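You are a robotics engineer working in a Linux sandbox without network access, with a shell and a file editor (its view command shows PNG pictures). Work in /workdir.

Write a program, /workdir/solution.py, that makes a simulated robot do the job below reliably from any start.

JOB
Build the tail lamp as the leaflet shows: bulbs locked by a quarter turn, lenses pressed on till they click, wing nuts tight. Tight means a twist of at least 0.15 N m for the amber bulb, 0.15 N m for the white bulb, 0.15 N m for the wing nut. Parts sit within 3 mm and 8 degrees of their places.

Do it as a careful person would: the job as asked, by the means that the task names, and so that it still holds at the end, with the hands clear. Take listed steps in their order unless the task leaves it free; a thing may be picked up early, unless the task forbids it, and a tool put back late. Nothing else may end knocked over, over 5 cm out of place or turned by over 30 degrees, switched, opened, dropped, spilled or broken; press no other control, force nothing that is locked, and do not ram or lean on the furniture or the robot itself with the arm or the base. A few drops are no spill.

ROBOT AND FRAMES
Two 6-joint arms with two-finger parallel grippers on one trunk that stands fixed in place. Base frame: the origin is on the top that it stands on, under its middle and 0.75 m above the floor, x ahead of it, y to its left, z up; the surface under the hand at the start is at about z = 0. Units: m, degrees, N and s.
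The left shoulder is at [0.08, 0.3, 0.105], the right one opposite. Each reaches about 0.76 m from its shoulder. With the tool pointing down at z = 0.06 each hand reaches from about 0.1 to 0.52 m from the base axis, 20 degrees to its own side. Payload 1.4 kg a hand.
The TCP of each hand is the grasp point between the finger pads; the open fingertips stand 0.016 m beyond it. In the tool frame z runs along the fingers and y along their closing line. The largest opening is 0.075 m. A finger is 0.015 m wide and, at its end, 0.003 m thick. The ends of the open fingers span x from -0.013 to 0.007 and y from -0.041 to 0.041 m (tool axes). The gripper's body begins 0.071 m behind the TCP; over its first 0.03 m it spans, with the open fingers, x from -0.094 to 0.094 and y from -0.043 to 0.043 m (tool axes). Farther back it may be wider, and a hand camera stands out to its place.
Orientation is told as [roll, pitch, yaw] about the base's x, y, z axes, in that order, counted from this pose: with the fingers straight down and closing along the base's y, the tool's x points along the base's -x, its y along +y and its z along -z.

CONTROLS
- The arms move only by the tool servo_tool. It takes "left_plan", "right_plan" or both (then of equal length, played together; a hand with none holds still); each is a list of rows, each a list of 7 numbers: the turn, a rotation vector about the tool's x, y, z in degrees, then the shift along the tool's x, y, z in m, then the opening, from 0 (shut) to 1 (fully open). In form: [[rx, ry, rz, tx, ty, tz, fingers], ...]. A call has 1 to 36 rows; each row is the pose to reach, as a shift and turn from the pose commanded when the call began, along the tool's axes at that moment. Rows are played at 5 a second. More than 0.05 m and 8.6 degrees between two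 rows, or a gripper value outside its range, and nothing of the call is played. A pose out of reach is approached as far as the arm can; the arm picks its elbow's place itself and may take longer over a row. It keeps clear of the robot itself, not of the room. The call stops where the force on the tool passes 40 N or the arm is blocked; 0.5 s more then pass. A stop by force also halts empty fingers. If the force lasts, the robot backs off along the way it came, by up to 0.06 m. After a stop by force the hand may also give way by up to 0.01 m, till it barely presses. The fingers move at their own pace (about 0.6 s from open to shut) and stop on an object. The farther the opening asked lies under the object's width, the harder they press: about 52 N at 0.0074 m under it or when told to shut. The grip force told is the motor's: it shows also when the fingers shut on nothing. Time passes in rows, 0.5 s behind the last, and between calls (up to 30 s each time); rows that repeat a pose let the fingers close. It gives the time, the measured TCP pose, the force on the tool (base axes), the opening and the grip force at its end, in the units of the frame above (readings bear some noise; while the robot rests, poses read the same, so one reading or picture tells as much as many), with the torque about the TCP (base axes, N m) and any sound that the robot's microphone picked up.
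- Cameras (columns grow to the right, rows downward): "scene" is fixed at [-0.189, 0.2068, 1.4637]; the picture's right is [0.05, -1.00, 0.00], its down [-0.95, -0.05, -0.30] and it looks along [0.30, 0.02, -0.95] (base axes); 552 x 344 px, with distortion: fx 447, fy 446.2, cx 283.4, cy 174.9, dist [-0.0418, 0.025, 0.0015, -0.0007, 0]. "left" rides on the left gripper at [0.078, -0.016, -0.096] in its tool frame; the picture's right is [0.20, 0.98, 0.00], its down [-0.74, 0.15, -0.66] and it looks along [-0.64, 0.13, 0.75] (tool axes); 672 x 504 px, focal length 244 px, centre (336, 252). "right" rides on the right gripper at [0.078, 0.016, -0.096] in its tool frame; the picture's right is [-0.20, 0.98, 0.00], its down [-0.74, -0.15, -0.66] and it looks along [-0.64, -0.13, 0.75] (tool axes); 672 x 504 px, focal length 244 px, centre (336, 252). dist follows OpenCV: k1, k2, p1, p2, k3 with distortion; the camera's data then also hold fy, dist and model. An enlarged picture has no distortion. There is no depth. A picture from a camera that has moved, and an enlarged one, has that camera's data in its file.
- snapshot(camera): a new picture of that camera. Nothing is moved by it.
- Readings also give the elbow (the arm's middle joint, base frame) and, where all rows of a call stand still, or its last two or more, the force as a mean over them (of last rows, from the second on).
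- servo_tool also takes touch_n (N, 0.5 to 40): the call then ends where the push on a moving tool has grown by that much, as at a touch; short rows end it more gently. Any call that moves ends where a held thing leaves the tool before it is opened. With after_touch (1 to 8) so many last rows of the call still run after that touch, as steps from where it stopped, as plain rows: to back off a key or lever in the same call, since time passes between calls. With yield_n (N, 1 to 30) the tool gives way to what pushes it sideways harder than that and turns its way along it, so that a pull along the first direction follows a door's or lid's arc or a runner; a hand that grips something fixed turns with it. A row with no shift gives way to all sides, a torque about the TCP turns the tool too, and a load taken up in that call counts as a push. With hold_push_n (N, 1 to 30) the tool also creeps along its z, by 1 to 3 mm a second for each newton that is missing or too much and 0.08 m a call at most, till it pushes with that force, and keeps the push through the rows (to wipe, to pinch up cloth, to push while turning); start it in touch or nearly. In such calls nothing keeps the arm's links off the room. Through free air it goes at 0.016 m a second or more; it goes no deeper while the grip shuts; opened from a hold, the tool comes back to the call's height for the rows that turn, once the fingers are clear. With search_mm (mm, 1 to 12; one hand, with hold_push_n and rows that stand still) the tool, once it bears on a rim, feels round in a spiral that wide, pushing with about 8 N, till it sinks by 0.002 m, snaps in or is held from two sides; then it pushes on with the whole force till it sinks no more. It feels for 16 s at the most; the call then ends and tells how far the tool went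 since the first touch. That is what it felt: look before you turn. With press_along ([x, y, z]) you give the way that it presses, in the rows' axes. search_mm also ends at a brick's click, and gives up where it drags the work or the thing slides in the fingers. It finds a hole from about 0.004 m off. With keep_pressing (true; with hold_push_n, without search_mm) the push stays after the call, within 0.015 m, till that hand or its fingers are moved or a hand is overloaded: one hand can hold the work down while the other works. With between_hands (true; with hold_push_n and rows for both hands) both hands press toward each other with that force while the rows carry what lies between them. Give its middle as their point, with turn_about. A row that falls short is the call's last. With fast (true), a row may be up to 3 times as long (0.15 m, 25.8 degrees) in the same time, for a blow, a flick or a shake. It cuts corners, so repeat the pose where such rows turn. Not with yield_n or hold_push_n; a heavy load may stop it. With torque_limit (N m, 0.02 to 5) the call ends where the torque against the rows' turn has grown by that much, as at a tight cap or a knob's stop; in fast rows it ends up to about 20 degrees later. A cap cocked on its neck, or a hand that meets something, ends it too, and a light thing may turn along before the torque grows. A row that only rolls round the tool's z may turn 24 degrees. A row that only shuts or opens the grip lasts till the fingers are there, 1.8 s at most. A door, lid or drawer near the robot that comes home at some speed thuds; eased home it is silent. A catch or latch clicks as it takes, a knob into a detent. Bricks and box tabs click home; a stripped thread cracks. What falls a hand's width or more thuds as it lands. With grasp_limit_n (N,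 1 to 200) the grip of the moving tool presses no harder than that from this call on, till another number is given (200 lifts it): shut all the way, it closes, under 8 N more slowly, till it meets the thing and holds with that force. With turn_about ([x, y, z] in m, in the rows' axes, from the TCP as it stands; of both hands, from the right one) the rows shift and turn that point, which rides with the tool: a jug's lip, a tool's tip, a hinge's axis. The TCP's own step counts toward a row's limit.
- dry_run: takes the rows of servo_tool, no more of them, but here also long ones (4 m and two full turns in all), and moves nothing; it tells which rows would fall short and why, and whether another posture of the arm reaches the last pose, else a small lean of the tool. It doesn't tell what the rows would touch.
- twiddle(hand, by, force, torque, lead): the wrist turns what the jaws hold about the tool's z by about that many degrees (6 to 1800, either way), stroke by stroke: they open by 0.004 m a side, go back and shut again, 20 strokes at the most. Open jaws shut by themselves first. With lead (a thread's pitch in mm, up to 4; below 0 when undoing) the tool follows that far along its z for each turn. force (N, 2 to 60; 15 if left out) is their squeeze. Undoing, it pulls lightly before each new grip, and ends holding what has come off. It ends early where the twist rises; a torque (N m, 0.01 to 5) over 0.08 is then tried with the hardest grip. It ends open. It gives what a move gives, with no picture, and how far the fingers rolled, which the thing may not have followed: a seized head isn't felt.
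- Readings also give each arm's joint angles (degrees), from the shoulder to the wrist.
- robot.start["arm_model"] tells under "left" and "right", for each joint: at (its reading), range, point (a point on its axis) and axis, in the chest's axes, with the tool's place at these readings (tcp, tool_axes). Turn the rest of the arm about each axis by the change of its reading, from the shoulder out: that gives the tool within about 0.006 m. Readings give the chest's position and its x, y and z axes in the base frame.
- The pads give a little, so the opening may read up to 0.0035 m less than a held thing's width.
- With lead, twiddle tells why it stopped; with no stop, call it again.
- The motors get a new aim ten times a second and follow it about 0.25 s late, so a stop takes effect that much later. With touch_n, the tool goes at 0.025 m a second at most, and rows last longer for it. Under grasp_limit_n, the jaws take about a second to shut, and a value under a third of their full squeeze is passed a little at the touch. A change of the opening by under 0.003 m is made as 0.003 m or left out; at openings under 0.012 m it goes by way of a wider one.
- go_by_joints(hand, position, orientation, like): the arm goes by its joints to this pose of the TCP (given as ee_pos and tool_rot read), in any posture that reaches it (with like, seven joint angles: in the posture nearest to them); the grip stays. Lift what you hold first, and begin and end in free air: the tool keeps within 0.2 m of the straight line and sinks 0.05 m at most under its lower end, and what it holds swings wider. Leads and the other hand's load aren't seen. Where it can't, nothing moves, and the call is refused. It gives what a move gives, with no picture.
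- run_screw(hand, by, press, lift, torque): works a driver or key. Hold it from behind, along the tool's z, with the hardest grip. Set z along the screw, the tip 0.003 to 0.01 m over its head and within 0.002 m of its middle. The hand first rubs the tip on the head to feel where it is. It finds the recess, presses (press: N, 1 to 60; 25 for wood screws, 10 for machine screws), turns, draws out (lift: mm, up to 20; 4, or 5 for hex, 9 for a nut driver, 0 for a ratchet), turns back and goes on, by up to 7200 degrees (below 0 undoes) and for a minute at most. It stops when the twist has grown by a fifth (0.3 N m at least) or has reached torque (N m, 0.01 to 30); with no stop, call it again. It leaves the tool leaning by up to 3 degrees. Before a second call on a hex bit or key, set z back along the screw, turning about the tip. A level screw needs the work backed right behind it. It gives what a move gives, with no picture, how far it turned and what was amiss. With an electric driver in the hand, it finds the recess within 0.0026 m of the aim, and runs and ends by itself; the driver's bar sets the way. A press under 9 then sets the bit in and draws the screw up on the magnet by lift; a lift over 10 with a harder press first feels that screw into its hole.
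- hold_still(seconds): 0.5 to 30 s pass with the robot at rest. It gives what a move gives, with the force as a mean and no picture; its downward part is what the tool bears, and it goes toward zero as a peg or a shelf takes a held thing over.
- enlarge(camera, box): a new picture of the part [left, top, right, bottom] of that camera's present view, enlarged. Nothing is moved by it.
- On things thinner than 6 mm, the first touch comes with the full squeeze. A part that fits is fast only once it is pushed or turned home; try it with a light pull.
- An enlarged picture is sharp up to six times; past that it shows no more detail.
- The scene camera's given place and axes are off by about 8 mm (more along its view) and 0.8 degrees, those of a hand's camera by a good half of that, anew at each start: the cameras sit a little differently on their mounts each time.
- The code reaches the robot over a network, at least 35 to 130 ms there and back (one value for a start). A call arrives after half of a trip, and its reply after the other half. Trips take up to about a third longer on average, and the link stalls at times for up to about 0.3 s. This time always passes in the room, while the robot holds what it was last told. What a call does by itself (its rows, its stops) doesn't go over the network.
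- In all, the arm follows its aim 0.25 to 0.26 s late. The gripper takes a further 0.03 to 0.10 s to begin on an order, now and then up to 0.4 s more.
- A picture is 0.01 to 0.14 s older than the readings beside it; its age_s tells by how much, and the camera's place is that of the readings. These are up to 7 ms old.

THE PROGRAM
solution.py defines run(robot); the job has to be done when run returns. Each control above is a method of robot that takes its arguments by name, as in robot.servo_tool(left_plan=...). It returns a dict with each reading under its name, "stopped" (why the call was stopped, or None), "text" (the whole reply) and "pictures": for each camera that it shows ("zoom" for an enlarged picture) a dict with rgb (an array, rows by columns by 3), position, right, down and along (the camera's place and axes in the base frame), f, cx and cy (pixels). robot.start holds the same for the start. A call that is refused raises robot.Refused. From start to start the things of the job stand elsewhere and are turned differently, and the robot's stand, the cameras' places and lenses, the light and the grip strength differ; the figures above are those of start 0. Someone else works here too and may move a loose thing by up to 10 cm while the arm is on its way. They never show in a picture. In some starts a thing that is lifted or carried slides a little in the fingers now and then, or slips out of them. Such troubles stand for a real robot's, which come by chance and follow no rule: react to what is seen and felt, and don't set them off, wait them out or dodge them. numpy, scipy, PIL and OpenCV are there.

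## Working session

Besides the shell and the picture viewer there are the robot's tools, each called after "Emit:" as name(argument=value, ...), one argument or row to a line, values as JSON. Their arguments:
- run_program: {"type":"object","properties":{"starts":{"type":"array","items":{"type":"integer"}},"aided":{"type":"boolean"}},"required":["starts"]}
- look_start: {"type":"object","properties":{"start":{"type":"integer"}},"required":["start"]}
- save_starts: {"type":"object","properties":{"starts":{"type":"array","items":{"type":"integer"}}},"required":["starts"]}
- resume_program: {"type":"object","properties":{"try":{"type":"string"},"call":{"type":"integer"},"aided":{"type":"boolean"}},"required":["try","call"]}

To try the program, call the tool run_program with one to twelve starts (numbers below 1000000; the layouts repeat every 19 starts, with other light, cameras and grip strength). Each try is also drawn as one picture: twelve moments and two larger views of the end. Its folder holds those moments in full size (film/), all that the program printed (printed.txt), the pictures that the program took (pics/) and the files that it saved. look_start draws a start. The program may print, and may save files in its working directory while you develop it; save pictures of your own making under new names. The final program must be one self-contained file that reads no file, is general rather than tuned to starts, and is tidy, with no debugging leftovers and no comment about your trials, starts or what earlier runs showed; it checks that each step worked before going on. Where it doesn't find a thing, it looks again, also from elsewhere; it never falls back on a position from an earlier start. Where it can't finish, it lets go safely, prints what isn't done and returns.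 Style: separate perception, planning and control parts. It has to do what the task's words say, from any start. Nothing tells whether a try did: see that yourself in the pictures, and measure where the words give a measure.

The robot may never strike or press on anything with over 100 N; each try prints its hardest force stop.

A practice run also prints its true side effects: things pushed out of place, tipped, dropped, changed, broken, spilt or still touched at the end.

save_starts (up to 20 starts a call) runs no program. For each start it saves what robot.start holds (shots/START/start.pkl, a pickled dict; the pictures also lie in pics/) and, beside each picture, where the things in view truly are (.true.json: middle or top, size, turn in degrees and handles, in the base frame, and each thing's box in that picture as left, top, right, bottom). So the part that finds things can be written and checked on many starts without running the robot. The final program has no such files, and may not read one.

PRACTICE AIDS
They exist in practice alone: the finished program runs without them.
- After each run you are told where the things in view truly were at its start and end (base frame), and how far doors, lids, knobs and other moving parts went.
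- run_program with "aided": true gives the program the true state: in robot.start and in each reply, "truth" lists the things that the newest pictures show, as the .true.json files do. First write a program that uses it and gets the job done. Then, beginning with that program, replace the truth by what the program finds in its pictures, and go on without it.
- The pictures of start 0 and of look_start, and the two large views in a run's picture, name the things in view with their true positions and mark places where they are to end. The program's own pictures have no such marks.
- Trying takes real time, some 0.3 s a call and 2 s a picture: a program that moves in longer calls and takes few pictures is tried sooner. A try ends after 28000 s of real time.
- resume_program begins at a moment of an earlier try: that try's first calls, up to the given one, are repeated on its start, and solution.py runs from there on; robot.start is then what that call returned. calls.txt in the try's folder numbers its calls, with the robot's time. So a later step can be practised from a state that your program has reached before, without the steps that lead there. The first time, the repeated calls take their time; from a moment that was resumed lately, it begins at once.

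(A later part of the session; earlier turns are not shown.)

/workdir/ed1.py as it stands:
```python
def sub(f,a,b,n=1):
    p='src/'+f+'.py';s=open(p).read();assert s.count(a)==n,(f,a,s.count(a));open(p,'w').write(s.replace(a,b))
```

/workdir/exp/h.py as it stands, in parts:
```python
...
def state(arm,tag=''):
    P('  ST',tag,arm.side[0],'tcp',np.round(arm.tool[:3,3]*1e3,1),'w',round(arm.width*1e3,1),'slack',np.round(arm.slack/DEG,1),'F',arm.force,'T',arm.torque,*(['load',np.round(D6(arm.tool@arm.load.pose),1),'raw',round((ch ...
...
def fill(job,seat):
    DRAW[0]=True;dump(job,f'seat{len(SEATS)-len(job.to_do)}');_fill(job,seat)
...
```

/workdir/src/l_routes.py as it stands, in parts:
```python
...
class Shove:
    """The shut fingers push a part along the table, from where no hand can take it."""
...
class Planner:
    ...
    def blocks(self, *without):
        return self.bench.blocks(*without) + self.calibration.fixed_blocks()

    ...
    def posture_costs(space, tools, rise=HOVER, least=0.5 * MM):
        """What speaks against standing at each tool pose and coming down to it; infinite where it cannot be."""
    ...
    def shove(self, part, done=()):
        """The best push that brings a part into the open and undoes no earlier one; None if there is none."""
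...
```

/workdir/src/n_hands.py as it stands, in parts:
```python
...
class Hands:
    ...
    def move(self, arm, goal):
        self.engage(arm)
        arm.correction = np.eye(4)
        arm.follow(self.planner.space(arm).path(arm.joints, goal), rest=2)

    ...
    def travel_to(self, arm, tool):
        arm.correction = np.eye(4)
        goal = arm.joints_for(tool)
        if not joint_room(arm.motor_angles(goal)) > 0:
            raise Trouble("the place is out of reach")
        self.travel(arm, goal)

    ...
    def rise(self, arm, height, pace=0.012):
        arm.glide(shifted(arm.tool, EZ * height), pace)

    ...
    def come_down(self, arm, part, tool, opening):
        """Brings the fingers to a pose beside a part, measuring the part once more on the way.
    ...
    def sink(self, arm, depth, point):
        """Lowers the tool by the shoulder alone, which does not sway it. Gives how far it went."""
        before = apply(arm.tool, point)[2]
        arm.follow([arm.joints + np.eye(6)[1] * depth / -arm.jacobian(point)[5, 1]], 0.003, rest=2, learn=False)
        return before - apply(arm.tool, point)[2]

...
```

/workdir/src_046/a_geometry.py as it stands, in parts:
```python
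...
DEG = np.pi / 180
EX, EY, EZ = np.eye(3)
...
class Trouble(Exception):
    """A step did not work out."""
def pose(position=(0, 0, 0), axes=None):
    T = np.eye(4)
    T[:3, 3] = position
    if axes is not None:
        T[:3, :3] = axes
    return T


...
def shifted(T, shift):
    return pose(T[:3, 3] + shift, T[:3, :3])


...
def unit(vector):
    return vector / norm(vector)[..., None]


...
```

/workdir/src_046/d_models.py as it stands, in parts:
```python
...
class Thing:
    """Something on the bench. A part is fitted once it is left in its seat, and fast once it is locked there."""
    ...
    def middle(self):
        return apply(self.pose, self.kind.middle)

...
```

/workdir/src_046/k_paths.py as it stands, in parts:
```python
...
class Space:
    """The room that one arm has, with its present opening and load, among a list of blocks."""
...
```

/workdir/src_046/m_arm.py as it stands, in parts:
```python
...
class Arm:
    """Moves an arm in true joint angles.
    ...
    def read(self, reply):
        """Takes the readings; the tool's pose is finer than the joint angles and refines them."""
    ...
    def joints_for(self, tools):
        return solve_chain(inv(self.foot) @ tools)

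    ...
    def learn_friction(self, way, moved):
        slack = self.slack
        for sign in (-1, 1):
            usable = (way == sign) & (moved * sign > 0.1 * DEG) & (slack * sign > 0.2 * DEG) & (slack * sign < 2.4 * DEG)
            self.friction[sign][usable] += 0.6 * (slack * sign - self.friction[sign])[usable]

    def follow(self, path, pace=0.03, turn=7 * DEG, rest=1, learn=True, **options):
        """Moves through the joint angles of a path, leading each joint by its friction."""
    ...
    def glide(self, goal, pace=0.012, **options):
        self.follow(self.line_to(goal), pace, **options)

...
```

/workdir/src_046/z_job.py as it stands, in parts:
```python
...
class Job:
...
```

```bash
cd /workdir && cat src/g_eyes.py src/i_scout.py; cat ed1.py t74.py t75.py
```

```text
# ======================================================================================
# Perception: measuring with the hand cameras
# ======================================================================================

class Eyes:
    """Takes pictures and measures the housing and the parts in them."""

    SIZE, FOCAL = np.array([672, 504]), 244.0
    GOOD = 0.45

    def __init__(self, robot, bench, calibration):
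        self.robot, self.bench, self.calibration = robot, bench, calibration

    def view(self, arm, around=None, reach=0.06):
        """A picture; with a point to look at, an enlarged one of what lies within reach of it."""
        mount = self.calibration.mount(arm.side)
        camera = arm.tool @ mount
        local = None if around is None else apply(inv(camera), around)
        if local is None or local[2] < reach:
            picture = self.robot.snapshot(camera=arm.side)["pictures"][arm.side]
        else:
            half = np.clip(reach / local[2] * self.FOCAL * 4 / 3, 57, self.SIZE[0] / 2) * np.array([1, 0.75])
            centre = np.clip(local[:2] / local[2] * self.FOCAL + self.SIZE / 2, half, self.SIZE - half)
            box = np.round(np.r_[centre - half, centre + half]).astype(int).tolist()
            picture = self.robot.enlarge(camera=arm.side, box=box)["pictures"]["zoom"]
        return View(picture, camera, [(inv(mount) @ T, solids) for T, solids in gripper_scene(arm.width)])

    def close_up(self, arm, part, margin=0.005):
        return self.view(arm, part.middle, max(0.04, 1.1 * part.kind.reach + margin))

    def scene(self, arm, *without):
        if arm.load:
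            arm.load.part.pose = arm.tool @ arm.load.pose
        return self.bench.scene(*without)

    def measure_fingertips(self, arm):
        """Finds the camera's mount from the outline of the open fingers."""
        view = self.view(arm, apply(arm.tool, EZ * 0.004), 0.045)
        view.gripper = []
        tool = arm.tool
        fingers = [Solid(apply(T, solid.points), "finger", solid.traced)
                   for T, solids in gripper_scene(arm.width) for solid in solids]
        fit = fit_outline([view], tool, fingers, self.scene(arm), freedom(0.3 * DEG, 4 * MM), view.pose[:3, 3])
        if fit.score > self.GOOD:
            turn = np.kron(np.eye(2), tool[:3, :3])
            self.calibration.add_fingertips(arm.side, inv(fit.pose) @ view.pose, turn.T @ fit.information @ turn)
        return fit

    def correct(self, arm, view, camera, information):
        """Takes in a measured camera pose: the calibration learns from it and the rest is corrected."""
        view.pose = camera
        self.calibration.add_sighting(arm.side, arm.reading, arm.aim, camera, information)
        arm.correction = camera @ inv(self.calibration.camera(arm.side, arm.reading, arm.aim)[0])

    def anchor(self, arm, view, least=GOOD):
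        """Measures the camera against the housing."""
        housing, steps = self.bench.housing, 1.3 * self.calibration.doubt(arm.side, arm.reading, arm.aim)
        fit = fit_outline([view], housing.pose, HOUSING, self.scene(arm, housing), steps, view.pose[:3, 3])
        if fit.score > least and fit.count * fit.score > 50:
            self.correct(arm, view, inv(fit.pose) @ view.pose, fit.information)
            return fit
        return None

    def fit_part(self, arm, view, part, T, steps, **options):
        return fit_outline([view], T, part.kind.looks(T), self.scene(arm, part), steps, apply(T, part.kind.middle),
                           **options)

    def measure(self, arm, view, part, shift, turn, least=GOOD):
        """Measures a part at rest near where it is thought to be, and tells whether it fits there.

        Its height and tilt tell about the camera, though a nut is too small to tell much.
        On its side a nut may have rolled, which makes no difference to its grasps.
        """
        middle = part.middle
        to_part = lever(middle - view.pose[:3, 3])
        doubt = 1.3 * norm(to_part @ self.calibration.doubt(arm.side, arm.reading, arm.aim))
        lying, own = tilt_of(part.pose) > 30 * DEG, np.eye(6)[:, 2:5]
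        height = doubt[5] / (4 if part.kind is NUT else 1)
        steps = freedom((*doubt[:2], turn * (lying or part.kind.folds > 0)), (shift, shift, height))
        if lying and part.kind is NUT:
            own = np.c_[own, np.r_[part.pose[:3, 2], 0, 0, 0]]
            steps = np.c_[steps, 11 * DEG * own[:, 3]]
        fit = self.fit_part(arm, view, part, part.pose, steps)
        if fit.score > least:
            seen, part.pose = (nudged(pose(middle), ways @ ways.T @ fit.step) @ pose(-middle) @ part.pose
                               for ways in (own, own[:, :3]))
            shared = fit.information @ own
            known = fit.information - shared @ np.linalg.solve(own.T @ shared + np.eye(own.shape[1]), shared.T)
            self.correct(arm, view, seen @ inv(fit.pose) @ view.pose, to_part.T @ known @ to_part / 2)
        return fit.score > least

    def try_every_way(self, arm, view, part):
        """Lays a part in the rest and heading that fit best round where its bulk seems to be."""
        kind, steps = part.kind, freedom((0, 0, 10 * DEG), (4 * MM, 4 * MM, 1.5 * MM))
        bulk = np.average(kind.balls[:, :3], 0, kind.balls[:, 3] ** 3)
        guesses = [shifted(T, (apply(part.pose, bulk) - apply(T, bulk)) * (1, 1, 0))
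                   for rest in kind.rests for T in kind.headings(rest, 20 * DEG)]
        fit, guess = max(((self.fit_part(arm, view, part, T, steps), T) for T in guesses), key=lambda pair: pair[0].evidence)
        if fit.score > self.GOOD:
            part.pose = shifted(fit.pose, EZ * (guess - fit.pose)[2, 3])

    def measure_load(self, arm):
        """Measures how the part sits in the fingers: first near where it was gripped, then as if it had slid.

        A nut that is held by its hub may have spun, which makes no difference to how it is set on.
        """
        load, tool, kind = arm.load, arm.tool, arm.load.part.kind
        middle, gripped = apply(tool @ load.pose, kind.middle), tool @ load.gripped
        view, askew = self.view(arm, middle, max(0.04, 1.2 * kind.reach)), (0.4 + (not kind.folds)) * DEG
        spins = kind is NUT and load.grasp.fitting

        def fit_within(turn, shift, slide):
            steps = np.c_[freedom((askew, turn, askew), (shift, 0.3 * MM, shift), tool[:3, :3]),
                          np.r_[0, 0, 0, EZ * slide], np.r_[gripped[:3, 2] * 10 * DEG * spins, 0, 0, 0]]
            fit = self.fit_part(arm, view, load.part, gripped, steps)
            fit.pose = fit.pose @ flat(0, 0, -yaw_of(inv(gripped) @ fit.pose) * spins)
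            return fit

        near, far = fit_within(0.7 * DEG, 0.6 * MM, 0.1 * MM), fit_within(4 * DEG, 1.5 * MM, 3 * MM)
        across_view = norm(np.cross(far.step[3:], unit(middle - view.pose[:3, 3])))
        plain = near.score < self.GOOD or across_view > MM or tilt_of(inv(gripped) @ far.pose) > 2 * DEG
        if plain and far.score > max(near.score + 0.15, self.GOOD):
            load.pose = load.gripped = inv(tool) @ far.pose
        elif near.score > self.GOOD:
            load.pose = inv(tool) @ near.pose

    def measure_heading(self, arm, part):
        """Measures how a part on its stud is turned; gives by how much that differs from what was thought."""
        steps = freedom((0, 0, 9 * DEG), (0.7 * MM, 0.7 * MM, MM))
        fit = self.fit_part(arm, self.close_up(arm, part), part, part.pose, steps)
        turn = fit.step[2] * (fit.score > self.GOOD)
        part.pose = part.pose @ flat(0, 0, turn)
        return turn

    def inspect(self, arm, part, doubt):
        """The pose of a part in the housing that is within some doubt of where it is thought; None if it is not seen."""
        self.anchor(arm, self.view(arm, np.array((0, 0.6 * part.middle[1], FLOOR)), 0.13))
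        view, turn = self.close_up(arm, part), doubt / max(part.kind.reach, 0.025)
        steps, headings = freedom((turn, turn, turn * bool(part.kind.folds)), doubt), [0]
        if part.kind is NUT:
            steps, headings = freedom((0, 0, 8 * DEG), (0.7 * MM, 0.7 * MM, doubt)), range(0, 180, 15)
        fit = max((self.fit_part(arm, view, part, part.pose @ flat(0, 0, yaw * DEG), steps) for yaw in headings),
                  key=lambda fit: fit.evidence)
        return fit.pose if fit.score > self.GOOD else None


# ======================================================================================
# Perception: what stands on the table
# ======================================================================================

# The plainest things are looked for first, since what is found no longer misleads the search for the rest.
STOCK = [GUARD, HOLDER, SEAL_REST, SEAL, LEAFLET, AMBER_LENS, RED_LENS, WHITE_LENS, REFLECTOR, REFLECTOR, REFLECTOR,
         AMBER_BULB, WHITE_BULB, WHITE_BULB, NUT, NUT]


@dataclass(eq=False)
class Shot:
    """A wide picture, and the two arms as they stood."""
    arm: object
    other: object
    view: View


class Scout:
    """Finds the housing, the other things and the unknown clutter in wide pictures, and finds things again."""

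    FINE, COARSE = 0.003, 0.006
    GONE, FOUND, SURE = 0.35, 0.55, 0.75
    CLEAR, BARE = 0.6, 0.45

    def __init__(self, bench, calibration, eyes):
        self.bench, self.calibration, self.eyes = bench, calibration, eyes
        self.table, self.decoys = {}, []

    def shoot(self, arm, other):
        return Shot(copy.copy(arm), copy.copy(other), self.eyes.view(arm))

    def aim(self, shots):
        for shot in shots:
            shot.view.pose = self.calibration.camera(shot.arm.side, shot.arm.reading, shot.arm.aim)[0]

    def sight(self, shot):
        blocks = self.calibration.fixed_blocks() + arm_blocks(shot.other) + arm_blocks(shot.arm)[:1]
        return Sight(shot.view, self.table[shot.arm.side], [(np.eye(4), [piece.solid() for piece in blocks])])

    def surroundings(self):
        return apply(self.calibration.base, [(-0.1, -0.85, 0), (0.85, -0.85, 0), (0.85, 0.85, 0), (-0.1, 0.85, 0)])[:, :2]

    def top_near(self, point, reach):
        corners = cv2.intersectConvexConvex(np.float32(self.bench.top), np.float32(square(point, reach)))[1]
        return square(point, reach) if corners is None or len(corners) < 3 else corners[:, 0].astype(float)

    def find_housing(self, shots):
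        """Sets the world's frame on the housing, with its cable toward -y; tells whether it was found."""
        self.calibration.start_from(np.eye(4))
        self.aim(shots)
        self.table = {side: table_shade([shot.view for shot in shots if shot.arm.side == side]) for side in SIDES}
        sights, guesses = [self.sight(shot) for shot in shots], []
        top = Chart(sights, [], self.surroundings(), self.COARSE).table_top()
        for _ in range(3):
            guesses.append(Chart(sights, [(T, HOUSING) for T in guesses], top, self.COARSE).find(LAMP)[1])
        for guess in guesses:
            if self.calibrate(shots, inv(guess)):
                chart = Chart(sights, [], square((0, 0), 0.005), self.FINE, 0.2)
                as_it_is, turned = (chart.match(CABLE, np.eye(4), [yaw])[0] for yaw in (0, np.pi))
                return as_it_is >= turned or self.calibrate(shots, flat(0, 0, np.pi) @ self.calibration.base)
        return False

    def calibrate(self, shots, base):
        """Measures the housing in each shot, the clearest first; tells whether enough of them showed it."""
        self.calibration.start_from(base)
        left = list(shots)
        for least in (self.SURE, self.SURE, self.FOUND):
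            self.aim(left)
            shown = [(len(Outline(shot.view, np.eye(4), HOUSING, [], 5).points), shot) for shot in left]
            for count, shot in sorted(shown, key=lambda entry: -entry[0]):
                self.aim([shot])
                if count > 60 and self.eyes.anchor(copy.copy(shot.arm), shot.view, least):
                    left.remove(shot)
        self.aim(shots)
        return len(shots) - len(left) >= 4

    def confirm(self, sights, thing):
        """Fits a thing in the sights that show it best and moves it there; gives how well it fits."""
        kind, middle, solids, scene = thing.kind, thing.middle, thing.kind.looks(thing.pose), self.bench.scene(thing)
        merits = np.array([sight.merit(thing.pose, solids, scene) for sight in sights])
        shift = 3.5 * MM + kind.reach / 60
        steps = freedom((0, 0, min(0.008 / kind.reach, kind.period(thing.pose))), (shift, shift, 0))
        fits = [fit_outline([sights[index].view], thing.pose, solids, scene, steps, middle)
                for index in np.argsort(-merits)[:4] if merits[index] > 0]
        good = [fit for fit in fits if fit.score > self.FOUND]
        if good:
            step = np.average([fit.step for fit in good], 0, [(fit.count * fit.score) ** 2 for fit in good])
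            thing.pose = nudged(pose(middle), step) @ pose(-middle) @ thing.pose
        scores = sorted(fit.score * min(1, fit.count / 12) for fit in fits)[-2:]
        return np.mean(scores) if scores else 0.0

    def credible(self, sights, thing):
        """Whether a find lies on the table; a part also has bare table round it, and is no known decoy."""
        if cv2.pointPolygonTest(np.float32(self.bench.top), thing.middle[:2].tolist(), False) < 0:
            return False
        if not thing.kind.grasps:
            return True
        solids, scene = thing.kind.solids, self.bench.scene()
        best = max(sights, key=lambda sight: sight.merit(thing.pose, solids, scene))
        return (best.bare_round(thing.pose, solids, scene, 4) > self.BARE
                and not any(decoy.kind is thing.kind and norm(decoy.middle - thing.middle) < 0.02 for decoy in self.decoys))

    def look_for(self, kind, sights, corners):
        """Adds the best further thing of a kind that the sights show between the corners, if there is one."""
        cell, tried = self.COARSE if kind is LEAFLET else self.FINE, []
        while len(tried) < 6 and not (tried and tried[-1][0] > self.SURE):
            scene = self.bench.scene() + [(thing.pose, kind.looks(thing.pose)) for _, thing in tried]
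            match, T = Chart(sights, scene, corners, cell, min(kind.reach, 0.1)).find(kind)
            if match < 0.1:
                break
            thing = Thing(kind, T)
            tried.append((self.confirm(sights, thing) * self.credible(sights, thing), thing))
        score, thing = max(tried, key=lambda entry: entry[0], default=(0, None))
        if score < (self.SURE if kind is LEAFLET else self.FOUND):
            return None
        self.bench.things.append(thing)
        return thing

    def find_again(self, part, shots):
        """Replaces a part by one that the shots show near its place; tells whether they do."""
        self.bench.things.remove(part)
        found = self.look_for(part.kind, [self.sight(shot) for shot in shots], self.top_near(part.middle, 0.22))
        if not found:
            self.bench.things.append(part)
        return bool(found)

    def review(self, shot, point):
        """Measures the things round a point anew, and gives the parts that seem to be gone."""
        self.eyes.anchor(shot.arm, shot.view, self.SURE)
        sight, gone = self.sight(shot), []
        for thing in self.bench.things[1:]:
            near = not thing.fitted and thing.kind is not LEAFLET and norm(thing.middle - point) < 0.22
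            if near and sight.merit(thing.pose, thing.kind.looks(thing.pose), self.bench.scene(thing)) > 10:
                if self.confirm([sight], thing) < self.GONE and thing.kind.grasps:
                    gone.append(thing)
        return gone

    def make_out(self, arm, part):
        """Measures a roughly known part in a close-up; tells whether that shows it, and not something else."""
        eyes, view, turn = self.eyes, self.eyes.close_up(arm, part, 0.012), 0.003 / part.kind.reach
        if not eyes.measure(arm, view, part, 3 * MM, turn, self.CLEAR):
            eyes.try_every_way(arm, view, part)
            if not eyes.measure(arm, view, part, 2 * MM, turn):
                return False
        sight = Sight(view, self.table[arm.side], [])
        return sight.bare_round(part.pose, part.kind.solids, self.bench.scene(part), 8) > self.BARE

    def missing(self):
        left = list(STOCK)
        for thing in self.bench.things:
            if thing.kind in left:
                left.remove(thing.kind)
        return left

    def take_stock(self, shots):
        """Finds anew all that stands round the housing, and keeps the rest of what is not bare table as clutter."""
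        sights, known = [self.sight(shot) for shot in shots], self.bench.things
        self.bench.things = [thing for thing in known if thing is self.bench.housing or thing.fitted]
        self.bench.top = Chart(sights, self.bench.scene(), self.surroundings(), self.COARSE).table_top()
        for kind in [LEAFLET] + STOCK:
            if kind in self.missing():
                self.look_for(kind, sights, self.bench.top if kind.grasps else self.top_near((0, 0), 0.36))
        self.bench.clutter = self.patches(Chart(sights, self.bench.scene(), self.bench.top, self.FINE, 0.05)) + self.walls()

    def patches(self, chart):
        places = np.dstack([chart.low + chart.cell * np.indices(chart.shape).transpose(1, 2, 0), np.zeros(chart.shape)])
        known = [piece.placed(thing.pose) for thing in self.bench.things for piece in thing.kind.blocks]
        cells = np.min([piece.distance(places) for piece in known + self.calibration.fixed_blocks()], 0) > 0.02
        found = [Patch(chart.within == 0, chart.low, chart.cell, 0.05)]
        for seen_at, height in ((0.006, 0.025), (0.03, 0.06), (0.06, 0.1), (0.1, 0.27)):
            cells &= (chart.layer(seen_at)[1:].sum(0) > 0.7) & (chart.within > 0)
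            cells = cv2.morphologyEx(cells.astype(np.uint8), cv2.MORPH_OPEN, np.ones((3, 3), np.uint8)) > 0
            if cells.any():
                found.append(Patch(cells, chart.low, chart.cell, height))
        return found

    def walls(self):
        """Beyond the long far edges of the table there may be a wall."""
        found = []
        for a, b in zip(self.bench.top, np.roll(self.bench.top, -1, 0)):
            edge = flat(*(a + b) / 2, np.arctan2(a[0] - b[0], b[1] - a[1]))
            if norm(b - a) > 0.3 and edge[:3, 0] @ self.calibration.base[:3, 0] > 0.5:
                found.append(block(0.2, 1.5, 0, 1.0, 0.21).placed(edge))
        return found
def sub(f,a,b,n=1):
    p='src/'+f+'.py';s=open(p).read();assert s.count(a)==n,(f,a,s.count(a));open(p,'w').write(s.replace(a,b))
from ck import *
cal,bench,arms,pl=load_ck('048',85,7)
part=bench.loose(AMBER_LENS)[0];print(part.middle,yaw_of(part.pose)/DEG)
R=pickle.load(open('runs/048_start85/rec.pkl','rb'))
r=[r for r in R if r['n']==481][0];part.pose=flat(*r['out'][:2,3],yaw_of(r['out']))
m=pl.shove(part);a=m.arm;a.correction=np.eye(4);print(m.way,m.cost,np.round(m.start*[1,1,1,1e3],2))
sp=Space(a,pl.blocks(),0.0)
lens=[b.placed(part.pose) for b in part.kind.blocks]
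for h in (.035,.018,.01,.005,0):
    T=shifted(m.start,EZ*h);q=a.joints_for(T)[None];c,rad,fu=sp.body(q)
    print(h,np.round(q[0]/DEG,1),'gap',np.round(sp.gaps(q)*1e3,1),'lens',round((lens[0].distance(c[0])-rad).min()*1e3,1),'leeway',np.round(sp.leeway(q)*1e3,1),'upper',np.round(fu*1e3,1),'fixed',[round((b.distance(c[0])-rad).min()*1e3,1) for b in cal.fixed_blocks()][:5])
r=[r for r in R if r['n']==484][0];tool=r['cam']@inv(cal.mount('left'));print(np.round(difference(tool,m.start)*np.r_[[57.3]*3,[1e3]*3],1));print(r['T'],r['out'])
import glob,re,numpy as np,collections
S=collections.defaultdict(list)
for f in glob.glob('runs/04[078]_start*/out.txt'):
    for l in open(f):
        m=re.search(r'ST (\w+) .*slack \[([^\]]*)\]',l)
        if m: S[m[1]].append(np.abs(np.array(m[2].split(),float)))
for k in('come_down','put_down','line_up','back_off','close_on','shove'):
    a=np.array(S[k]);print(k,len(a),'p99',np.round(np.percentile(a,99,0),1),'max',a.max(0))
```

```bash
cd /workdir && cp -r src src_048 && cat > e11.py <<'EOF'
from ed1 import sub
sub('m_arm', '''    EASE = 0.25 * DEG
''', '''    EASE, HELD_UP = 0.25 * DEG, 3.5 * DEG
''')
sub('m_arm', '''    def follow(self, path, pace=0.03, turn=7 * DEG, rest=1, learn=True, **options):
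        """Moves through the joint angles of a path, leading each joint by its friction."""
''', '''    def follow(self, path, pace=0.03, turn=7 * DEG, rest=1, free=True, **options):
        """Moves through the joint angles of a path, leading each joint by its friction.

        A move through free air also tells that friction, and must not end held up by something.
        """
''')
sub('m_arm', '''        if learn:
            self.learn_friction(way, self.joints - start)
''', '''        if free:
            if np.abs(self.slack).max() > self.HELD_UP:
                raise Trouble(f"the {self.side} hand met something")
            self.learn_friction(way, self.joints - start)
''')
sub('n_hands', 'learn=False', 'free=False', 3)
sub('o_fitter', 'learn=False', 'free=False', 3)

sub('n_hands', '''    def rise(self, arm, height, pace=0.012):
        arm.glide(shifted(arm.tool, EZ * height), pace)
''', '''    def rise(self, arm, height):
        """Lifts the tool straight up; at the end of its reach, by the shoulder alone."""
        goal = shifted(arm.tool, EZ * height)
        if np.isnan(arm.joints_for(goal)).any():
            self.sink(arm, -height, np.zeros(3))
        else:
            arm.glide(goal)
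''')
sub('n_hands', '''    def come_down(self, arm, part, tool, opening):
        """Brings the fingers to a pose beside a part, measuring the part once more on the way.
''', '''    def come_down(self, arm, part, tool, opening, hover=Planner.HOVER):
        """Brings the fingers down to a pose beside a part, measuring the part once more on the way.
''')
sub('n_hands', '''        self.travel_to(arm, shifted(tool, EZ * Planner.HOVER))
        arm.glide(shifted(tool, EZ * 0.018), rest=2)
''', '''        self.travel_to(arm, shifted(tool, EZ * hover))
        arm.glide(shifted(tool, EZ * (hover - Planner.LIFT)), rest=2)
''')
sub('n_hands', '''        self.come_down(arm, part, shove.start, 0.0)
        arm.glide(shifted(arm.tool, shove.way), 0.006, free=False)
        part.pose = shifted(part.pose, 0.8 * shove.way)
        arm.glide(shifted(arm.tool, 0.15 * -shove.way), 0.006)
        self.rise(arm, Planner.HOVER)
''', '''        self.come_down(arm, part, shove.start, 0.0, shove.hover)
        arm.glide(shifted(arm.tool, shove.along * (shove.run_up + Shove.RUN)), 0.006, free=False)
        part.pose = shifted(part.pose, shove.along * Shove.RUN)
        arm.glide(shifted(arm.tool, shove.along * -0.01), 0.006)
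        self.rise(arm, shove.hover)
''')
sub('l_routes', '''    part: Thing
    arm: object
    start: np.ndarray
    way: np.ndarray
    cost: float
''', '''    RUN = 0.048

    part: Thing
    arm: object
    start: np.ndarray
    along: np.ndarray
    run_up: float
    hover: float
    cost: float
''')
sub('l_routes', '''        earlier = [unit(move.way) for move in done if isinstance(move, Shove) and move.part.kind is kind]
''', '''        earlier = [move.along for move in done if isinstance(move, Shove) and move.part.kind is kind]
        run_up, hover = max(0.012, 0.8 * part.middle[2]), max(self.HOVER, 2 * part.middle[2] + self.LIFT + 0.003)
''')
sub('l_routes', '''.max() + 0.012) + EZ * 0.004
''', '''.max() + run_up) + EZ * 0.004
''')
sub('l_routes', '''            moved = Thing(kind, shifted(part.pose, along * 0.05))
''', '''            moved = Thing(kind, shifted(part.pose, along * Shove.RUN))
''')
sub('l_routes', '''                costs = self.posture_costs(Space(arm, self.blocks(), 0.0), starts) + outcome
                for run in (0.03, 0.06):
                    costs += self.posture_costs(Space(arm, blocks, 0.0), starts + pose(along * run) - np.eye(4)) / 2
                options.append(Shove(part, arm, starts[costs.argmin()], along * 0.06, costs.min()))
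''', '''                costs = self.posture_costs(Space(arm, self.blocks(), 0.0), starts, hover) + outcome
                for run in np.array([0.5, 1]) * (run_up + Shove.RUN):
                    costs += self.posture_costs(Space(arm, blocks, 0.0), starts + pose(along * run) - np.eye(4), hover) / 2
                options.append(Shove(part, arm, starts[costs.argmin()], along, run_up, hover, costs.min()))
''')
EOF
python3 e11.py; grep -n "\.way\b\|learn" src/*.py exp/*.py t35.py t72.py | head -20; sed -n 1,200p exp/h.py
```

```text
src/g_eyes.py:52:        """Takes in a measured camera pose: the calibration learns from it and the rest is corrected."""
src/m_arm.py:15:    its friction; that slack is learnt and added to every move. A force is made by aiming beyond the contact.
src/m_arm.py:137:    def learn_friction(self, way, moved):
src/m_arm.py:164:            self.learn_friction(way, self.joints - start)
exp/h.py:71:    if isinstance(x,Shove): return f'SHOVE {brief(x.part)} {x.arm.side} {np.round(x.way*1e3)} q {np.round(x.arm.joints_for(x.start)/DEG)}'
exp/y0.py:54:        a=k*7.5*DEG;arm.glide(nudged(pose(ax),np.r_[0,0,-a,0,0,-lead*a/2/np.pi-push])@pose(-ax)@T0,learn=False,rest=1);state(arm,'turn')
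exp/y10.py:7:        arm.glide(nudged(pose(ax),np.r_[0,0,-a*DEG,0,0,-.002])@pose(-ax)@T0,learn=False,rest=1);state(arm,'turn');tru(job,arm,'nut',ax)
exp/y11.py:8:    try: arm.follow(arm.joints_for(path),learn=False,torque_limit=.25);stop=False
exp/y11.py:16:            arm.glide(nudged(pose(ax),np.r_[0,0,-k*3*DEG,0,0,0])@pose(-ax)@T0,learn=False,rest=2);state(arm,'more');tru(job,arm,'nut',ax)
exp/y5.py:10:                arm.glide(nudged(T,np.r_[0,0,-20*DEG*k,0,0,-.001*min(k,4)]),learn=False,rest=2);state(arm,'turn');tru(job,arm,'bulb',at)
exp/y5.py:14:                arm.glide(nudged(T,np.r_[0,0,-8*DEG*k,0,0,0]),learn=False,rest=2);state(arm,'hard');tru(job,arm,'bulb',at)
t35.py:13:            if isinstance(m,Shove): o+=f'SHOVE({lw:.0f}) ';part.pose=shifted(part.pose,m.way*.8);continue
import pickle,time,io,base64,zlib,traceback,re
np.set_printoptions(precision=2,suppress=True,linewidth=200)
K6=np.array([57.3]*3+[1e3]*3)
OUT=open('out.txt','w')
ALLK={k.name:k for k in STOCK+[LAMP]}
class Tap:
    n=0;clock=0;last=None;use={};truth=[]
    def __init__(s,robot): s.r=robot;s.start=robot.start;s.Refused=robot.Refused
    def __getattr__(s,name):
        f=getattr(s.r,name)
        def call(**kw):
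            Tap.n+=1;t=time.time()
            try: r=f(**kw)
            except s.Refused as e: P('   << REFUSED',name,str(e)[:300]);raise
            u=Tap.use.setdefault(name,[0,0,0]);u[0]+=1;u[1]+=time.time()-t;u[2]+=min(30,r.get('clock',Tap.clock)-Tap.clock);Tap.clock=r.get('clock',Tap.clock);Tap.last=r
            if 'truth' in r and name in('snapshot','enlarge'): Tap.truth=r['truth']
            extra=[l for l in r.get('text','').split('\n') if name not in('snapshot','enlarge') and l.strip() and ('out of reach' in l or not re.match(r'\s*(left|right|chest|clock|truth|stops so far)',l))]
            if extra or r.get('stopped'): P('   <<',name,' | '.join(extra)[:300])
            return r
        return call
def P(*a): print(f'{Tap.n:4d} {Tap.clock:6.1f}',*a,file=OUT,flush=True)
def D6(T,G=np.eye(4)): return difference(T,G)*K6
def _globals():
    g={}
    for k in ALLK.values():
        g['k'+k.name]=k
        for i,gr in enumerate(k.grasps): g[f'g{k.name}{i}']=gr
    for c in(Calibration,Arm,Bench,Thing,Load,Block,Solid,Grasp,Patch): g['c'+c.__name__]=c
    return g
def dump(job,name):
    ids={id(v):k for k,v in _globals().items()};ids[id(job.eyes.robot)]='robot'
    class Pk(pickle.Pickler):
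        def persistent_id(s,o): return ids.get(id(o))
    b=io.BytesIO();Pk(b).dump(dict(n=Tap.n,cal=job.calibration.__dict__,bench={k:([(type(c).__name__,{a:(np.float16(x) if a=='aside' else x) for a,x in c.__dict__.items()}) for c in v] if k=='clutter' else v) for k,v in job.bench.__dict__.items()},arms={h:{k:v for k,v in a.__dict__.items() if k!='calibration'} for h,a in job.arms.items()},working=job.hands.working,todo=len(job.to_do),table=job.scout.table))
    open(f'ck_{Tap.n:04d}_{name}.bin','wb').write(zlib.compress(b.getvalue()));import resource;P('CHECKPOINT',name,'rss',resource.getrusage(0).ru_maxrss//1024)
def restore(job,blob):
    g=_globals();g['robot']=job.eyes.robot
    class Up(pickle.Unpickler):
        def persistent_load(s,k): return g[k]
    d=Up(io.BytesIO(zlib.decompress(base64.b64decode(blob)))).load();cl=[]
    for n,v in d['bench']['clutter']:
        c=g['c'+n].__new__(g['c'+n]);c.__dict__.update({a:(np.float64(x) if a=='aside' else x) for a,x in v.items()});cl.append(c)
    d['bench']['clutter']=cl
    Tap.n=d['n'];job.calibration.__dict__.update(d['cal']);job.bench.__dict__.update(d['bench']);job.hands.working=d['working'];job.to_do=SEATS[len(SEATS)-d['todo']:];job.scout.table=d['table']
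    for h,a in job.arms.items(): a.__dict__.update(d['arms'][h])
REC=[]
def skey(so):
    if so is PALM: return 'PALM'
    for k,f in FINGERS.items():
        if so is f: return f'FINGERS[{k}]'
    for n,k in ALLK.items():
        if so is k.solids: return f'ALLK[{n!r}].solids'
        if so is k.standing_solids: return f'ALLK[{n!r}].standing_solids'
    return '[]'
_fit=fit_outline;DRAW=[False]
def fit_outline(views,T,solids,scene,steps,pivot=None,reaches=None,**kw):
    f=_fit(views,T,solids,scene,steps,pivot,reaches,**kw)
    if DRAW[0]:
        name=next((k.name.replace(' ','_') for k in ALLK.values() if solids is k.solids or solids is k.standing_solids),'other')
        v=views[0];P('     fit',name,f.count,round(f.score,2),f.step*K6)
        REC.append(dict(n=Tap.n,name=name,cam=v.pose.copy(),f=v.focal,c=v.centre,grip=[(a,skey(b)) for a,b in v.gripper],T=T,solids=skey(solids),scene=[(a,skey(b)) for a,b in scene],steps=steps,pivot=pivot,out=f.pose,score=f.score))
        cv2.imwrite(f'r{Tap.n:04d}.jpg',v.rgb.astype(np.uint8)[...,::-1],[1,94])
    return f
def state(arm,tag=''):
    P('  ST',tag,arm.side[0],'tcp',np.round(arm.tool[:3,3]*1e3,1),'w',round(arm.width*1e3,1),'slack',np.round(arm.slack/DEG,1),'F',arm.force,'T',arm.torque,*(['load',np.round(D6(arm.tool@arm.load.pose),1),'raw',round((chain(arm.reading)[0]@arm.load.pose)[2,3]*1e3,1),'rawtcp',round(chain(arm.reading)[0][2,3]*1e3,1)] if arm.load else []))
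def brief(x):
    if isinstance(x,Arm): return x.side
    if isinstance(x,(Thing,Seat)): return x.kind.name+(str(np.round(x.middle*1e3).astype(int)) if isinstance(x,Thing) else f' y{x.y}')
    if isinstance(x,Kind): return x.name
    if isinstance(x,Hop): return f'HOP {brief(x.part)} {x.arm.side} g{[g is x.grasp for g in x.part.kind.grasps].index(True)} final={x.final} cost {x.cost:.1f} to {np.round(D6(x.target))} q {np.round(x.arm.joints_for(x.start)/DEG)}'
    if isinstance(x,Shove): return f'SHOVE {brief(x.part)} {x.arm.side} {np.round(x.way*1e3)} q {np.round(x.arm.joints_for(x.start)/DEG)}'
    if isinstance(x,(bool,np.bool_,str,int)) or x is None: return str(x)
    if isinstance(x,(float,np.floating)): return f'{x:.4g}'
    if isinstance(x,np.ndarray) and x.shape==(6,): return str(x*K6)
    if isinstance(x,np.ndarray) and x.shape==(4,4): return str(np.round(D6(x),1))
    if isinstance(x,(tuple,list)) and len(x)<5: return '('+' '.join(map(brief,x))+')'
    return '.'
def trace(cls,*names,st=False,pre=False):
    for name in names:
        def wrap_(f,name=name):
            def g(*a,**k):
                if pre: P('>>',name,*map(brief,a[1:]))
                try: r=f(*a,**k)
                except Trouble as e: P('  !!',name,e);raise
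                if not pre or r is not None: P('  ',name,*(map(brief,a[1:]) if not pre and name!='next_move' else ()),'->',brief(r))
                if st: state(a[0] if isinstance(a[0],Arm) else a[1] if isinstance(a[1],Arm) else a[1].arm,name)
                return r
            return g
        setattr(cls,name,wrap_(getattr(cls,name)))
trace(Job,'fill','examine','search','search_everywhere','perform','fasten','reconsider','recover',pre=True);trace(Planner,'next_move');trace(Scout,'review','look_for','find_housing');trace(Eyes,'inspect','measure_heading')
trace(Hands,'close_on','come_down','put_down','sink','push','back_off','shove',st=True);trace(Arm,'settle');trace(Fitter,'line_up','goes_in','resists',st=True);trace(Fitter,'stroke','press_till_snap','gauge','press_seal','press_lens')
_fill=Job.fill
def fill(job,seat):
    DRAW[0]=True;dump(job,f'seat{len(SEATS)-len(job.to_do)}');_fill(job,seat)
Job.fill=fill
_ts=Scout.take_stock
def take_stock(s,shots):
    d=DRAW[0];DRAW[0]=False;_ts(s,shots);DRAW[0]=d
Scout.take_stock=take_stock
_Job=Job;_run=run
def experiment(job):
    if not CK: job.survey()
    job.assemble();print('BUILT')
def run(robot):
    job=Job(Tap(robot));t0=time.time();c0=time.process_time()
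    try:
        if CK: restore(job,CK)
        experiment(job)
    except Trouble as e: P('STOPPED',e);print('STOPPED',e,len(job.to_do))
    except Exception: P(traceback.format_exc());print(traceback.format_exc()[-120:])
    try: job.withdraw()
    except Exception: P(traceback.format_exc())
    import resource;P('END rss',resource.getrusage(0).ru_maxrss//1024,'real',round(time.time()-t0),'cpu',round(time.process_time()-c0),{k:np.round(v).tolist() for k,v in Tap.use.items()});pickle.dump(REC,open('rec.pkl','wb'))
```

```bash
cd /workdir && sed -i 's/np.round(x.way\*1e3)/np.round(x.along,2)/' exp/h.py && sed -i 's/m.way\*.8/m.along*Shove.RUN/' t35.py t72.py && python3 - <<'EOF'
s=open('exp/h.py').read()
s=s.replace("_fill=Job.fill\n","""_follow=Arm.follow
def follow(arm,*a,**k):
    try: _follow(arm,*a,**k)
    finally:
        if k.get('free',True) and np.abs(arm.slack).max()>2.5*DEG: state(arm,'BIGSLACK')
Arm.follow=follow
_fill=Job.fill
""")
open('exp/h.py','w').write(s)
EOF
grep -n "way" t35.py t72.py | head; for s in 79 80; do echo == $s; grep -E "resists|inspect .*wing" runs/047_start$s/out.txt | grep -v ST | cut -c1-200; done; for s in 81 83 87 88 90; do echo == $s; grep -E "resists|inspect .*wing" runs/048_start$s/out.txt | grep -v ST| cut -c1-200; done; cat t72.py; cat t35.py
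```

```text
t35.py:8:            m=pl.next_move(seat,done,[]);e='no way '+seat.kind.name
t35.py:12:            lw=Space(m.arm,pl.blocks(),m.grasp.opening if isinstance(m,Hop) else 0).leeway(m.arm.joints_for(np.array([m.start,shifted(m.start,EZ*.035)]+([m.target@m.grasp.tool] if isinstance(m,Hop) else [])))).min()*1e3
== 79
 294  430.6    resists left amber bulb[ 0 62 58] -> True
 355  521.5    resists left white bulb[ 0  0 58] -> True
 411  613.8    resists right white bulb[  0 -62  58] -> True
 745 1097.4    inspect left wing nut[  0 126  49] 0.003 -> [  -0.    -0.  -123.    -0.   125.9   41.1]
 892 1390.8    resists left wing nut[  0 126  44] -> False
 905 1410.0    resists left wing nut[  0 126  44] -> True
 910 1414.4    inspect left wing nut[  0 126  44] 0.0015 -> [  -0.    -0.  -134.6   -0.1  126.2   35.6]
1165 1818.9    inspect right wing nut[   0 -126   45] 0.003 -> [   0.     0.   -15.2    0.2 -126.    37.3]
1242 1970.4    resists right wing nut[   0 -126   44] -> True
1247 1974.5    inspect right wing nut[   0 -126   44] 0.0015 -> [   0.     0.    72.4    0.3 -125.8   35.5]
== 80
 288  428.3    resists left amber bulb[ 0 62 58] -> True
 340  508.5    resists left white bulb[ 0  0 58] -> True
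 405  612.9    resists right white bulb[  0 -62  58] -> True
 864 1387.2    resists left wing nut[  0 126  44] -> True
 869 1391.6    inspect left wing nut[  0 126  44] 0.0015 -> [  0.    0.   50.3   0.1 126.2  35.6]
1143 1910.8    resists right wing nut[   0 -126   44] -> True
1148 1915.0    inspect right wing nut[   0 -126   44] 0.0015 -> [   0.     0.    97.     0.2 -125.8   35.3]
== 81
 298  426.8    resists left amber bulb[ 0 62 58] -> True
 360  516.4    resists left white bulb[ 0  0 58] -> True
 423  612.9    resists right white bulb[  0 -62  58] -> True
 880 1350.2    resists left wing nut[  0 126  44] -> False
 894 1371.2    resists left wing nut[  0 126  44] -> True
 899 1375.7    inspect left wing nut[  0 126  44] 0.0015 -> [  -0.    -0.  -126.8    0.2  126.1   35.7]
1210 1910.4    resists right wing nut[   0 -126   44] -> True
1215 1914.5    inspect right wing nut[   0 -126   44] 0.0015 -> [  -0.    -0.  -114.     0.3 -125.9   35.4]
== 83
 294  421.2    resists left amber bulb[ 0 62 58] -> True
 363  519.3    resists left white bulb[ 0  0 58] -> True
 441  637.1    resists right white bulb[  0 -62  58] -> True
 883 1358.8    resists left wing nut[  0 126  44] -> True
 888 1362.9    inspect left wing nut[  0 126  44] 0.0015 -> [  -0.    -0.  -131.2    0.1  126.1   35.7]
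1132 1792.1    resists right wing nut[   0 -126   44] -> True
1137 1796.2    inspect right wing nut[   0 -126   44] 0.0015 -> [  -0.    -0.  -124.1    0.5 -125.8   35.7]
== 87
 304  451.1    resists left amber bulb[ 0 62 58] -> True
 358  532.2    resists left white bulb[ 0  0 58] -> True
 427  637.8    resists right white bulb[  0 -62  58] -> True
 932 1487.8    resists left wing nut[  0 126  44] -> True
 937 1492.1    inspect left wing nut[  0 126  44] 0.0015 -> [  0.    0.   77.9   0.1 126.3  35.7]
1208 1973.2    inspect right wing nut[   0 -126   44] 0.003 -> [  -0.    -0.  -139.     0.2 -125.9   35.6]
1217 1987.2    resists right wing nut[   0 -126   44] -> True
1222 1991.3    inspect right wing nut[   0 -126   44] 0.0015 -> [   0.     0.    34.1    0.1 -126.1   35.6]
== 88
 294  419.6    resists left amber bulb[ 0 62 58] -> True
 352  510.1    resists left white bulb[ 0  0 58] -> True
 437  643.5    resists right white bulb[  0 -62  58] -> True
 947 1453.0    resists left wing nut[  0 126  44] -> True
 952 1457.0    inspect left wing nut[  0 126  44] 0.0015 -> [  -0.    -0.  -129.5    0.3  126.1   35.9]
1220 1926.7    resists right wing nut[   0 -126   44] -> True
1225 1930.7    inspect right wing nut[   0 -126   44] 0.0015 -> None
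== 90
 354  540.8    resists left amber bulb[ 0 62 58] -> True
 419  635.5    resists right white bulb[ 0  0 58] -> True
 480  735.3    resists right white bulb[  0 -62  58] -> True
 903 1409.6    resists left wing nut[  0 126  44] -> True
 908 1413.4    inspect left wing nut[  0 126  44] 0.0015 -> [  0.    0.   46.7   0.2 125.9  35.5]
1161 1869.6    resists right wing nut[   0 -126   44] -> True
1166 1873.6    inspect right wing nut[   0 -126   44] 0.0015 -> [   0.     0.    95.7    0.2 -125.8   35.1]
"""random layouts for the router: python3 t72.py from to"""
from t35 import *
LAY=[load_layout(s) for s in ALL];POOL={}
for cal,bench,arms in LAY:
    for t in bench.loose(): POOL.setdefault(t.kind,[]).append(t.pose)
def make(seed):
    r=np.random.default_rng(seed);cal,bench,arms=load_layout(ALL[r.integers(len(ALL))] if r.random()>.1 else 6)
    parts=[t for t in bench.loose() if t.kind is not SEAL];bench.things=[t for t in bench.things if t not in parts]
    feet=np.array([cal.foot(s)[:3,3] for s in SIDES])
    for p in sorted(parts,key=lambda p:-p.kind.reach):
        k=p.kind
        for _ in range(500):
            T=POOL[k][r.integers(len(POOL[k]))];m=apply(T,k.middle)
            if 'bulb' in k.name and tilt_of(T)<.5:
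                if any(norm(o.middle-m)<.02 for o in bench.loose()): continue
                p.pose=T;break
            yaw=r.normal(0,.15) if k is GUARD else r.uniform(0,6.28)
            p.pose=shifted(pose(m)@flat(0,0,yaw)@pose(-m)@T,np.r_[r.normal(0,.025,2),0])
            d=norm((feet-p.middle)[:,:2]).min()
            if .12<d<.52 and norm((p.middle-cal.base[:3,3])[:2])>.095 and p.gap_to(bench.blocks()+cal.fixed_blocks())>.004 and p.gap_to([o for t in bench.loose() for o in [b.placed(t.pose) for b in t.kind.blocks]])>.012: break
        bench.things.append(p)
    return cal,bench,arms
if __name__=='__main__':
  for s in range(int(sys.argv[1]),int(sys.argv[2])):
    t=time.time();out,bad=simulate(*make(s))
    print(s,round(time.time()-t),'|'.join(out));[print('      ',b) for b in bad];sys.stdout.flush()
from of import *
import os
def simulate(cal,bench,arms):
    pl=Planner(bench,cal,arms);out=[];bad=[]
    for seat in SEATS:
        o='';done=[]
        for k in range(8):
            m=pl.next_move(seat,done,[]);e='no way '+seat.kind.name
            if m is None:
                part=bench.loose(seat.kind)[0];bad.append((str(e),np.round(part.middle*1e3).tolist(),round(yaw_of(part.pose)/DEG)));o+='XXX';break
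            done.append(m);part=m.part;o+=('' if part.kind is seat.kind else '['+part.kind.name+']')+m.arm.side[0]
            lw=Space(m.arm,pl.blocks(),m.grasp.opening if isinstance(m,Hop) else 0).leeway(m.arm.joints_for(np.array([m.start,shifted(m.start,EZ*.035)]+([m.target@m.grasp.tool] if isinstance(m,Hop) else [])))).min()*1e3
            if isinstance(m,Shove): o+=f'SHOVE({lw:.0f}) ';part.pose=shifted(part.pose,m.along*Shove.RUN);continue
            o+=f"{[x is m.grasp for x in part.kind.grasps].index(True)}"+(f'({lw:.0f})' if lw<25 else '')+('_' if part.kind is NUT and tilt_of(m.target)>1 else '')+' '
            if m.final: break
            part.pose=part.kind.settled(m.target)
        else: bad.append(('loop',seat.kind.name));part=bench.loose(seat.kind)[0]
        part.pose=flat(0,seat.y,0,seat.home);part.fitted=True
        if part.kind.turning_grasps and not os.environ.get('NS'):
            try: a,w=pl.stroke(part,(180 if part.kind is NUT else 120)*DEG);o+=f'<{a.side[0]}{len(w)*7.5-7.5:.0f}>'
            except Trouble as e: o+='<XXX>';bad.append((str(e),))
        out.append(o.strip())
    return out,bad
if __name__=='__main__':
  for s in map(int,sys.argv[1:]) if sys.argv[1:] else ALL:
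    t=time.time();out,bad=simulate(*load_layout(s))
    print(s%19,round(time.time()-t),'|'.join(out));[print('      ',b) for b in bad];sys.stdout.flush()
```

```bash
cd /workdir && ls runs/048_start85/ck* && cat mk.py && cat > exp/s1.py <<'EOF'
def experiment(job):
    for _ in range(3):
        job.fill(job.to_do[0]);job.to_do.pop(0)
    print('LENSES DONE')
EOF
python3 mk.py exp/s1.py 048_start85 seat7
```

```text
runs/048_start85/ck_0084_seat0.bin
runs/048_start85/ck_0128_seat1.bin
runs/048_start85/ck_0165_seat2.bin
runs/048_start85/ck_0194_seat3.bin
runs/048_start85/ck_0239_seat4.bin
runs/048_start85/ck_0315_seat5.bin
runs/048_start85/ck_0398_seat6.bin
runs/048_start85/ck_0477_seat7.bin
"""python3 mk.py [exp/x.py] [RUN_startS ckname]: builds the logged program, optionally with a checkpoint."""
import sys,glob,base64,build
ck=None;a=sys.argv[1:];ex=[x for x in a if x.endswith('.py')];a=[x for x in a if x not in ex]
if a:
    f=sorted(glob.glob(glob.glob(f'runs/{a[0]}*')[0]+f'/ck_*{a[1]}.bin'))[-1];print(f);ck=base64.b64encode(open(f,'rb').read()).decode()
s=build.build('exp/h.py',*ex)+f'\nCK={ck!r}\n'
compile(s,'solution.py','exec');open('solution.py','w').write(s)
runs/048_start85/ck_0477_seat7.bin
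```

Emit:
resume_program(
  try="048_start85",
  call=477,
)

```text
start 85: the program ran to its end; ended at 902 s after 131 calls; force stops 0; side effects: none; picture: runs/049_start85/film.png
truly, at the start (base frame, m): lens seal middle [0.455, 0.395, 0.014], turned -90.0 degrees; reflector middle [0.399, 0.69, 0.007], turned 41.0 degrees; reflector middle [0.376, 0.495, 0.007], turned -3.0 degrees; reflector middle [0.217, 0.545, 0.007], turned 52.0 degrees; wire guard middle [0.423, 0.004, 0.032], turned 86.0 degrees; amber bulb middle [0.137, 0.389, 0.011], turned -91.0 degrees; white bulb middle [0.28, 0.656, 0.011], turned 135.0 degrees; white bulb middle [0.417, 0.558, 0.011], turned 177.0 degrees; amber lens middle [0.066, 0.157, 0.026], turned -98.0 degrees; red lens middle [0.306, -0.107, 0.026], turned -66.0 degrees; wing nut middle [0.223, 0.058, 0.007], turned -34.0 degrees; slider block middle [0.42, -0.245, 0.009], turned -90.0 degrees; boot band middle [0.4, -0.345, 0.005], turned -90.0 degrees; slider block middle [0.36, -0.245, 0.009], turned -90.0 degrees; rubber boot middle [0.28, -0.35, 0.025], turned -90.0 degrees; cross pin middle [0.281, -0.245, 0.015], turned -90.0 degrees
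truly, at the end (base frame, m): lens seal middle [0.33, 0.28, 0.034], turned -90.0 degrees; reflector middle [0.33, 0.218, 0.039], turned -49.0 degrees; wire guard middle [0.423, 0.004, 0.032], turned 86.0 degrees; white bulb middle [0.33, 0.218, 0.057], turned 45.0 degrees; amber lens middle [0.33, 0.342, 0.061], turned 0.0 degrees; red lens middle [0.33, 0.28, 0.061], turned -90.0 degrees; white lens middle [0.33, 0.218, 0.061], turned -90.0 degrees; wing nut middle [0.163, 0.248, 0.007], turned 84.0 degrees; wing nut middle [0.223, 0.058, 0.007], turned -34.0 degrees; rubber boot middle [0.28, -0.35, 0.025], turned -90.0 degrees; striped drive cup middle [0.37, -0.695, 0.04], turned -90.0 degrees; boot band middle [0.4, -0.345, 0.005], turned -90.0 degrees; cross pin middle [0.281, -0.245, 0.015], turned -90.0 degrees; stub bearing middle [0.275, -0.79, 0.006], turned -90.0 degrees; drive shaft leaflet middle [0.619, -0.52, 0.133], turned -90.0 degrees
LENSES DONE
```

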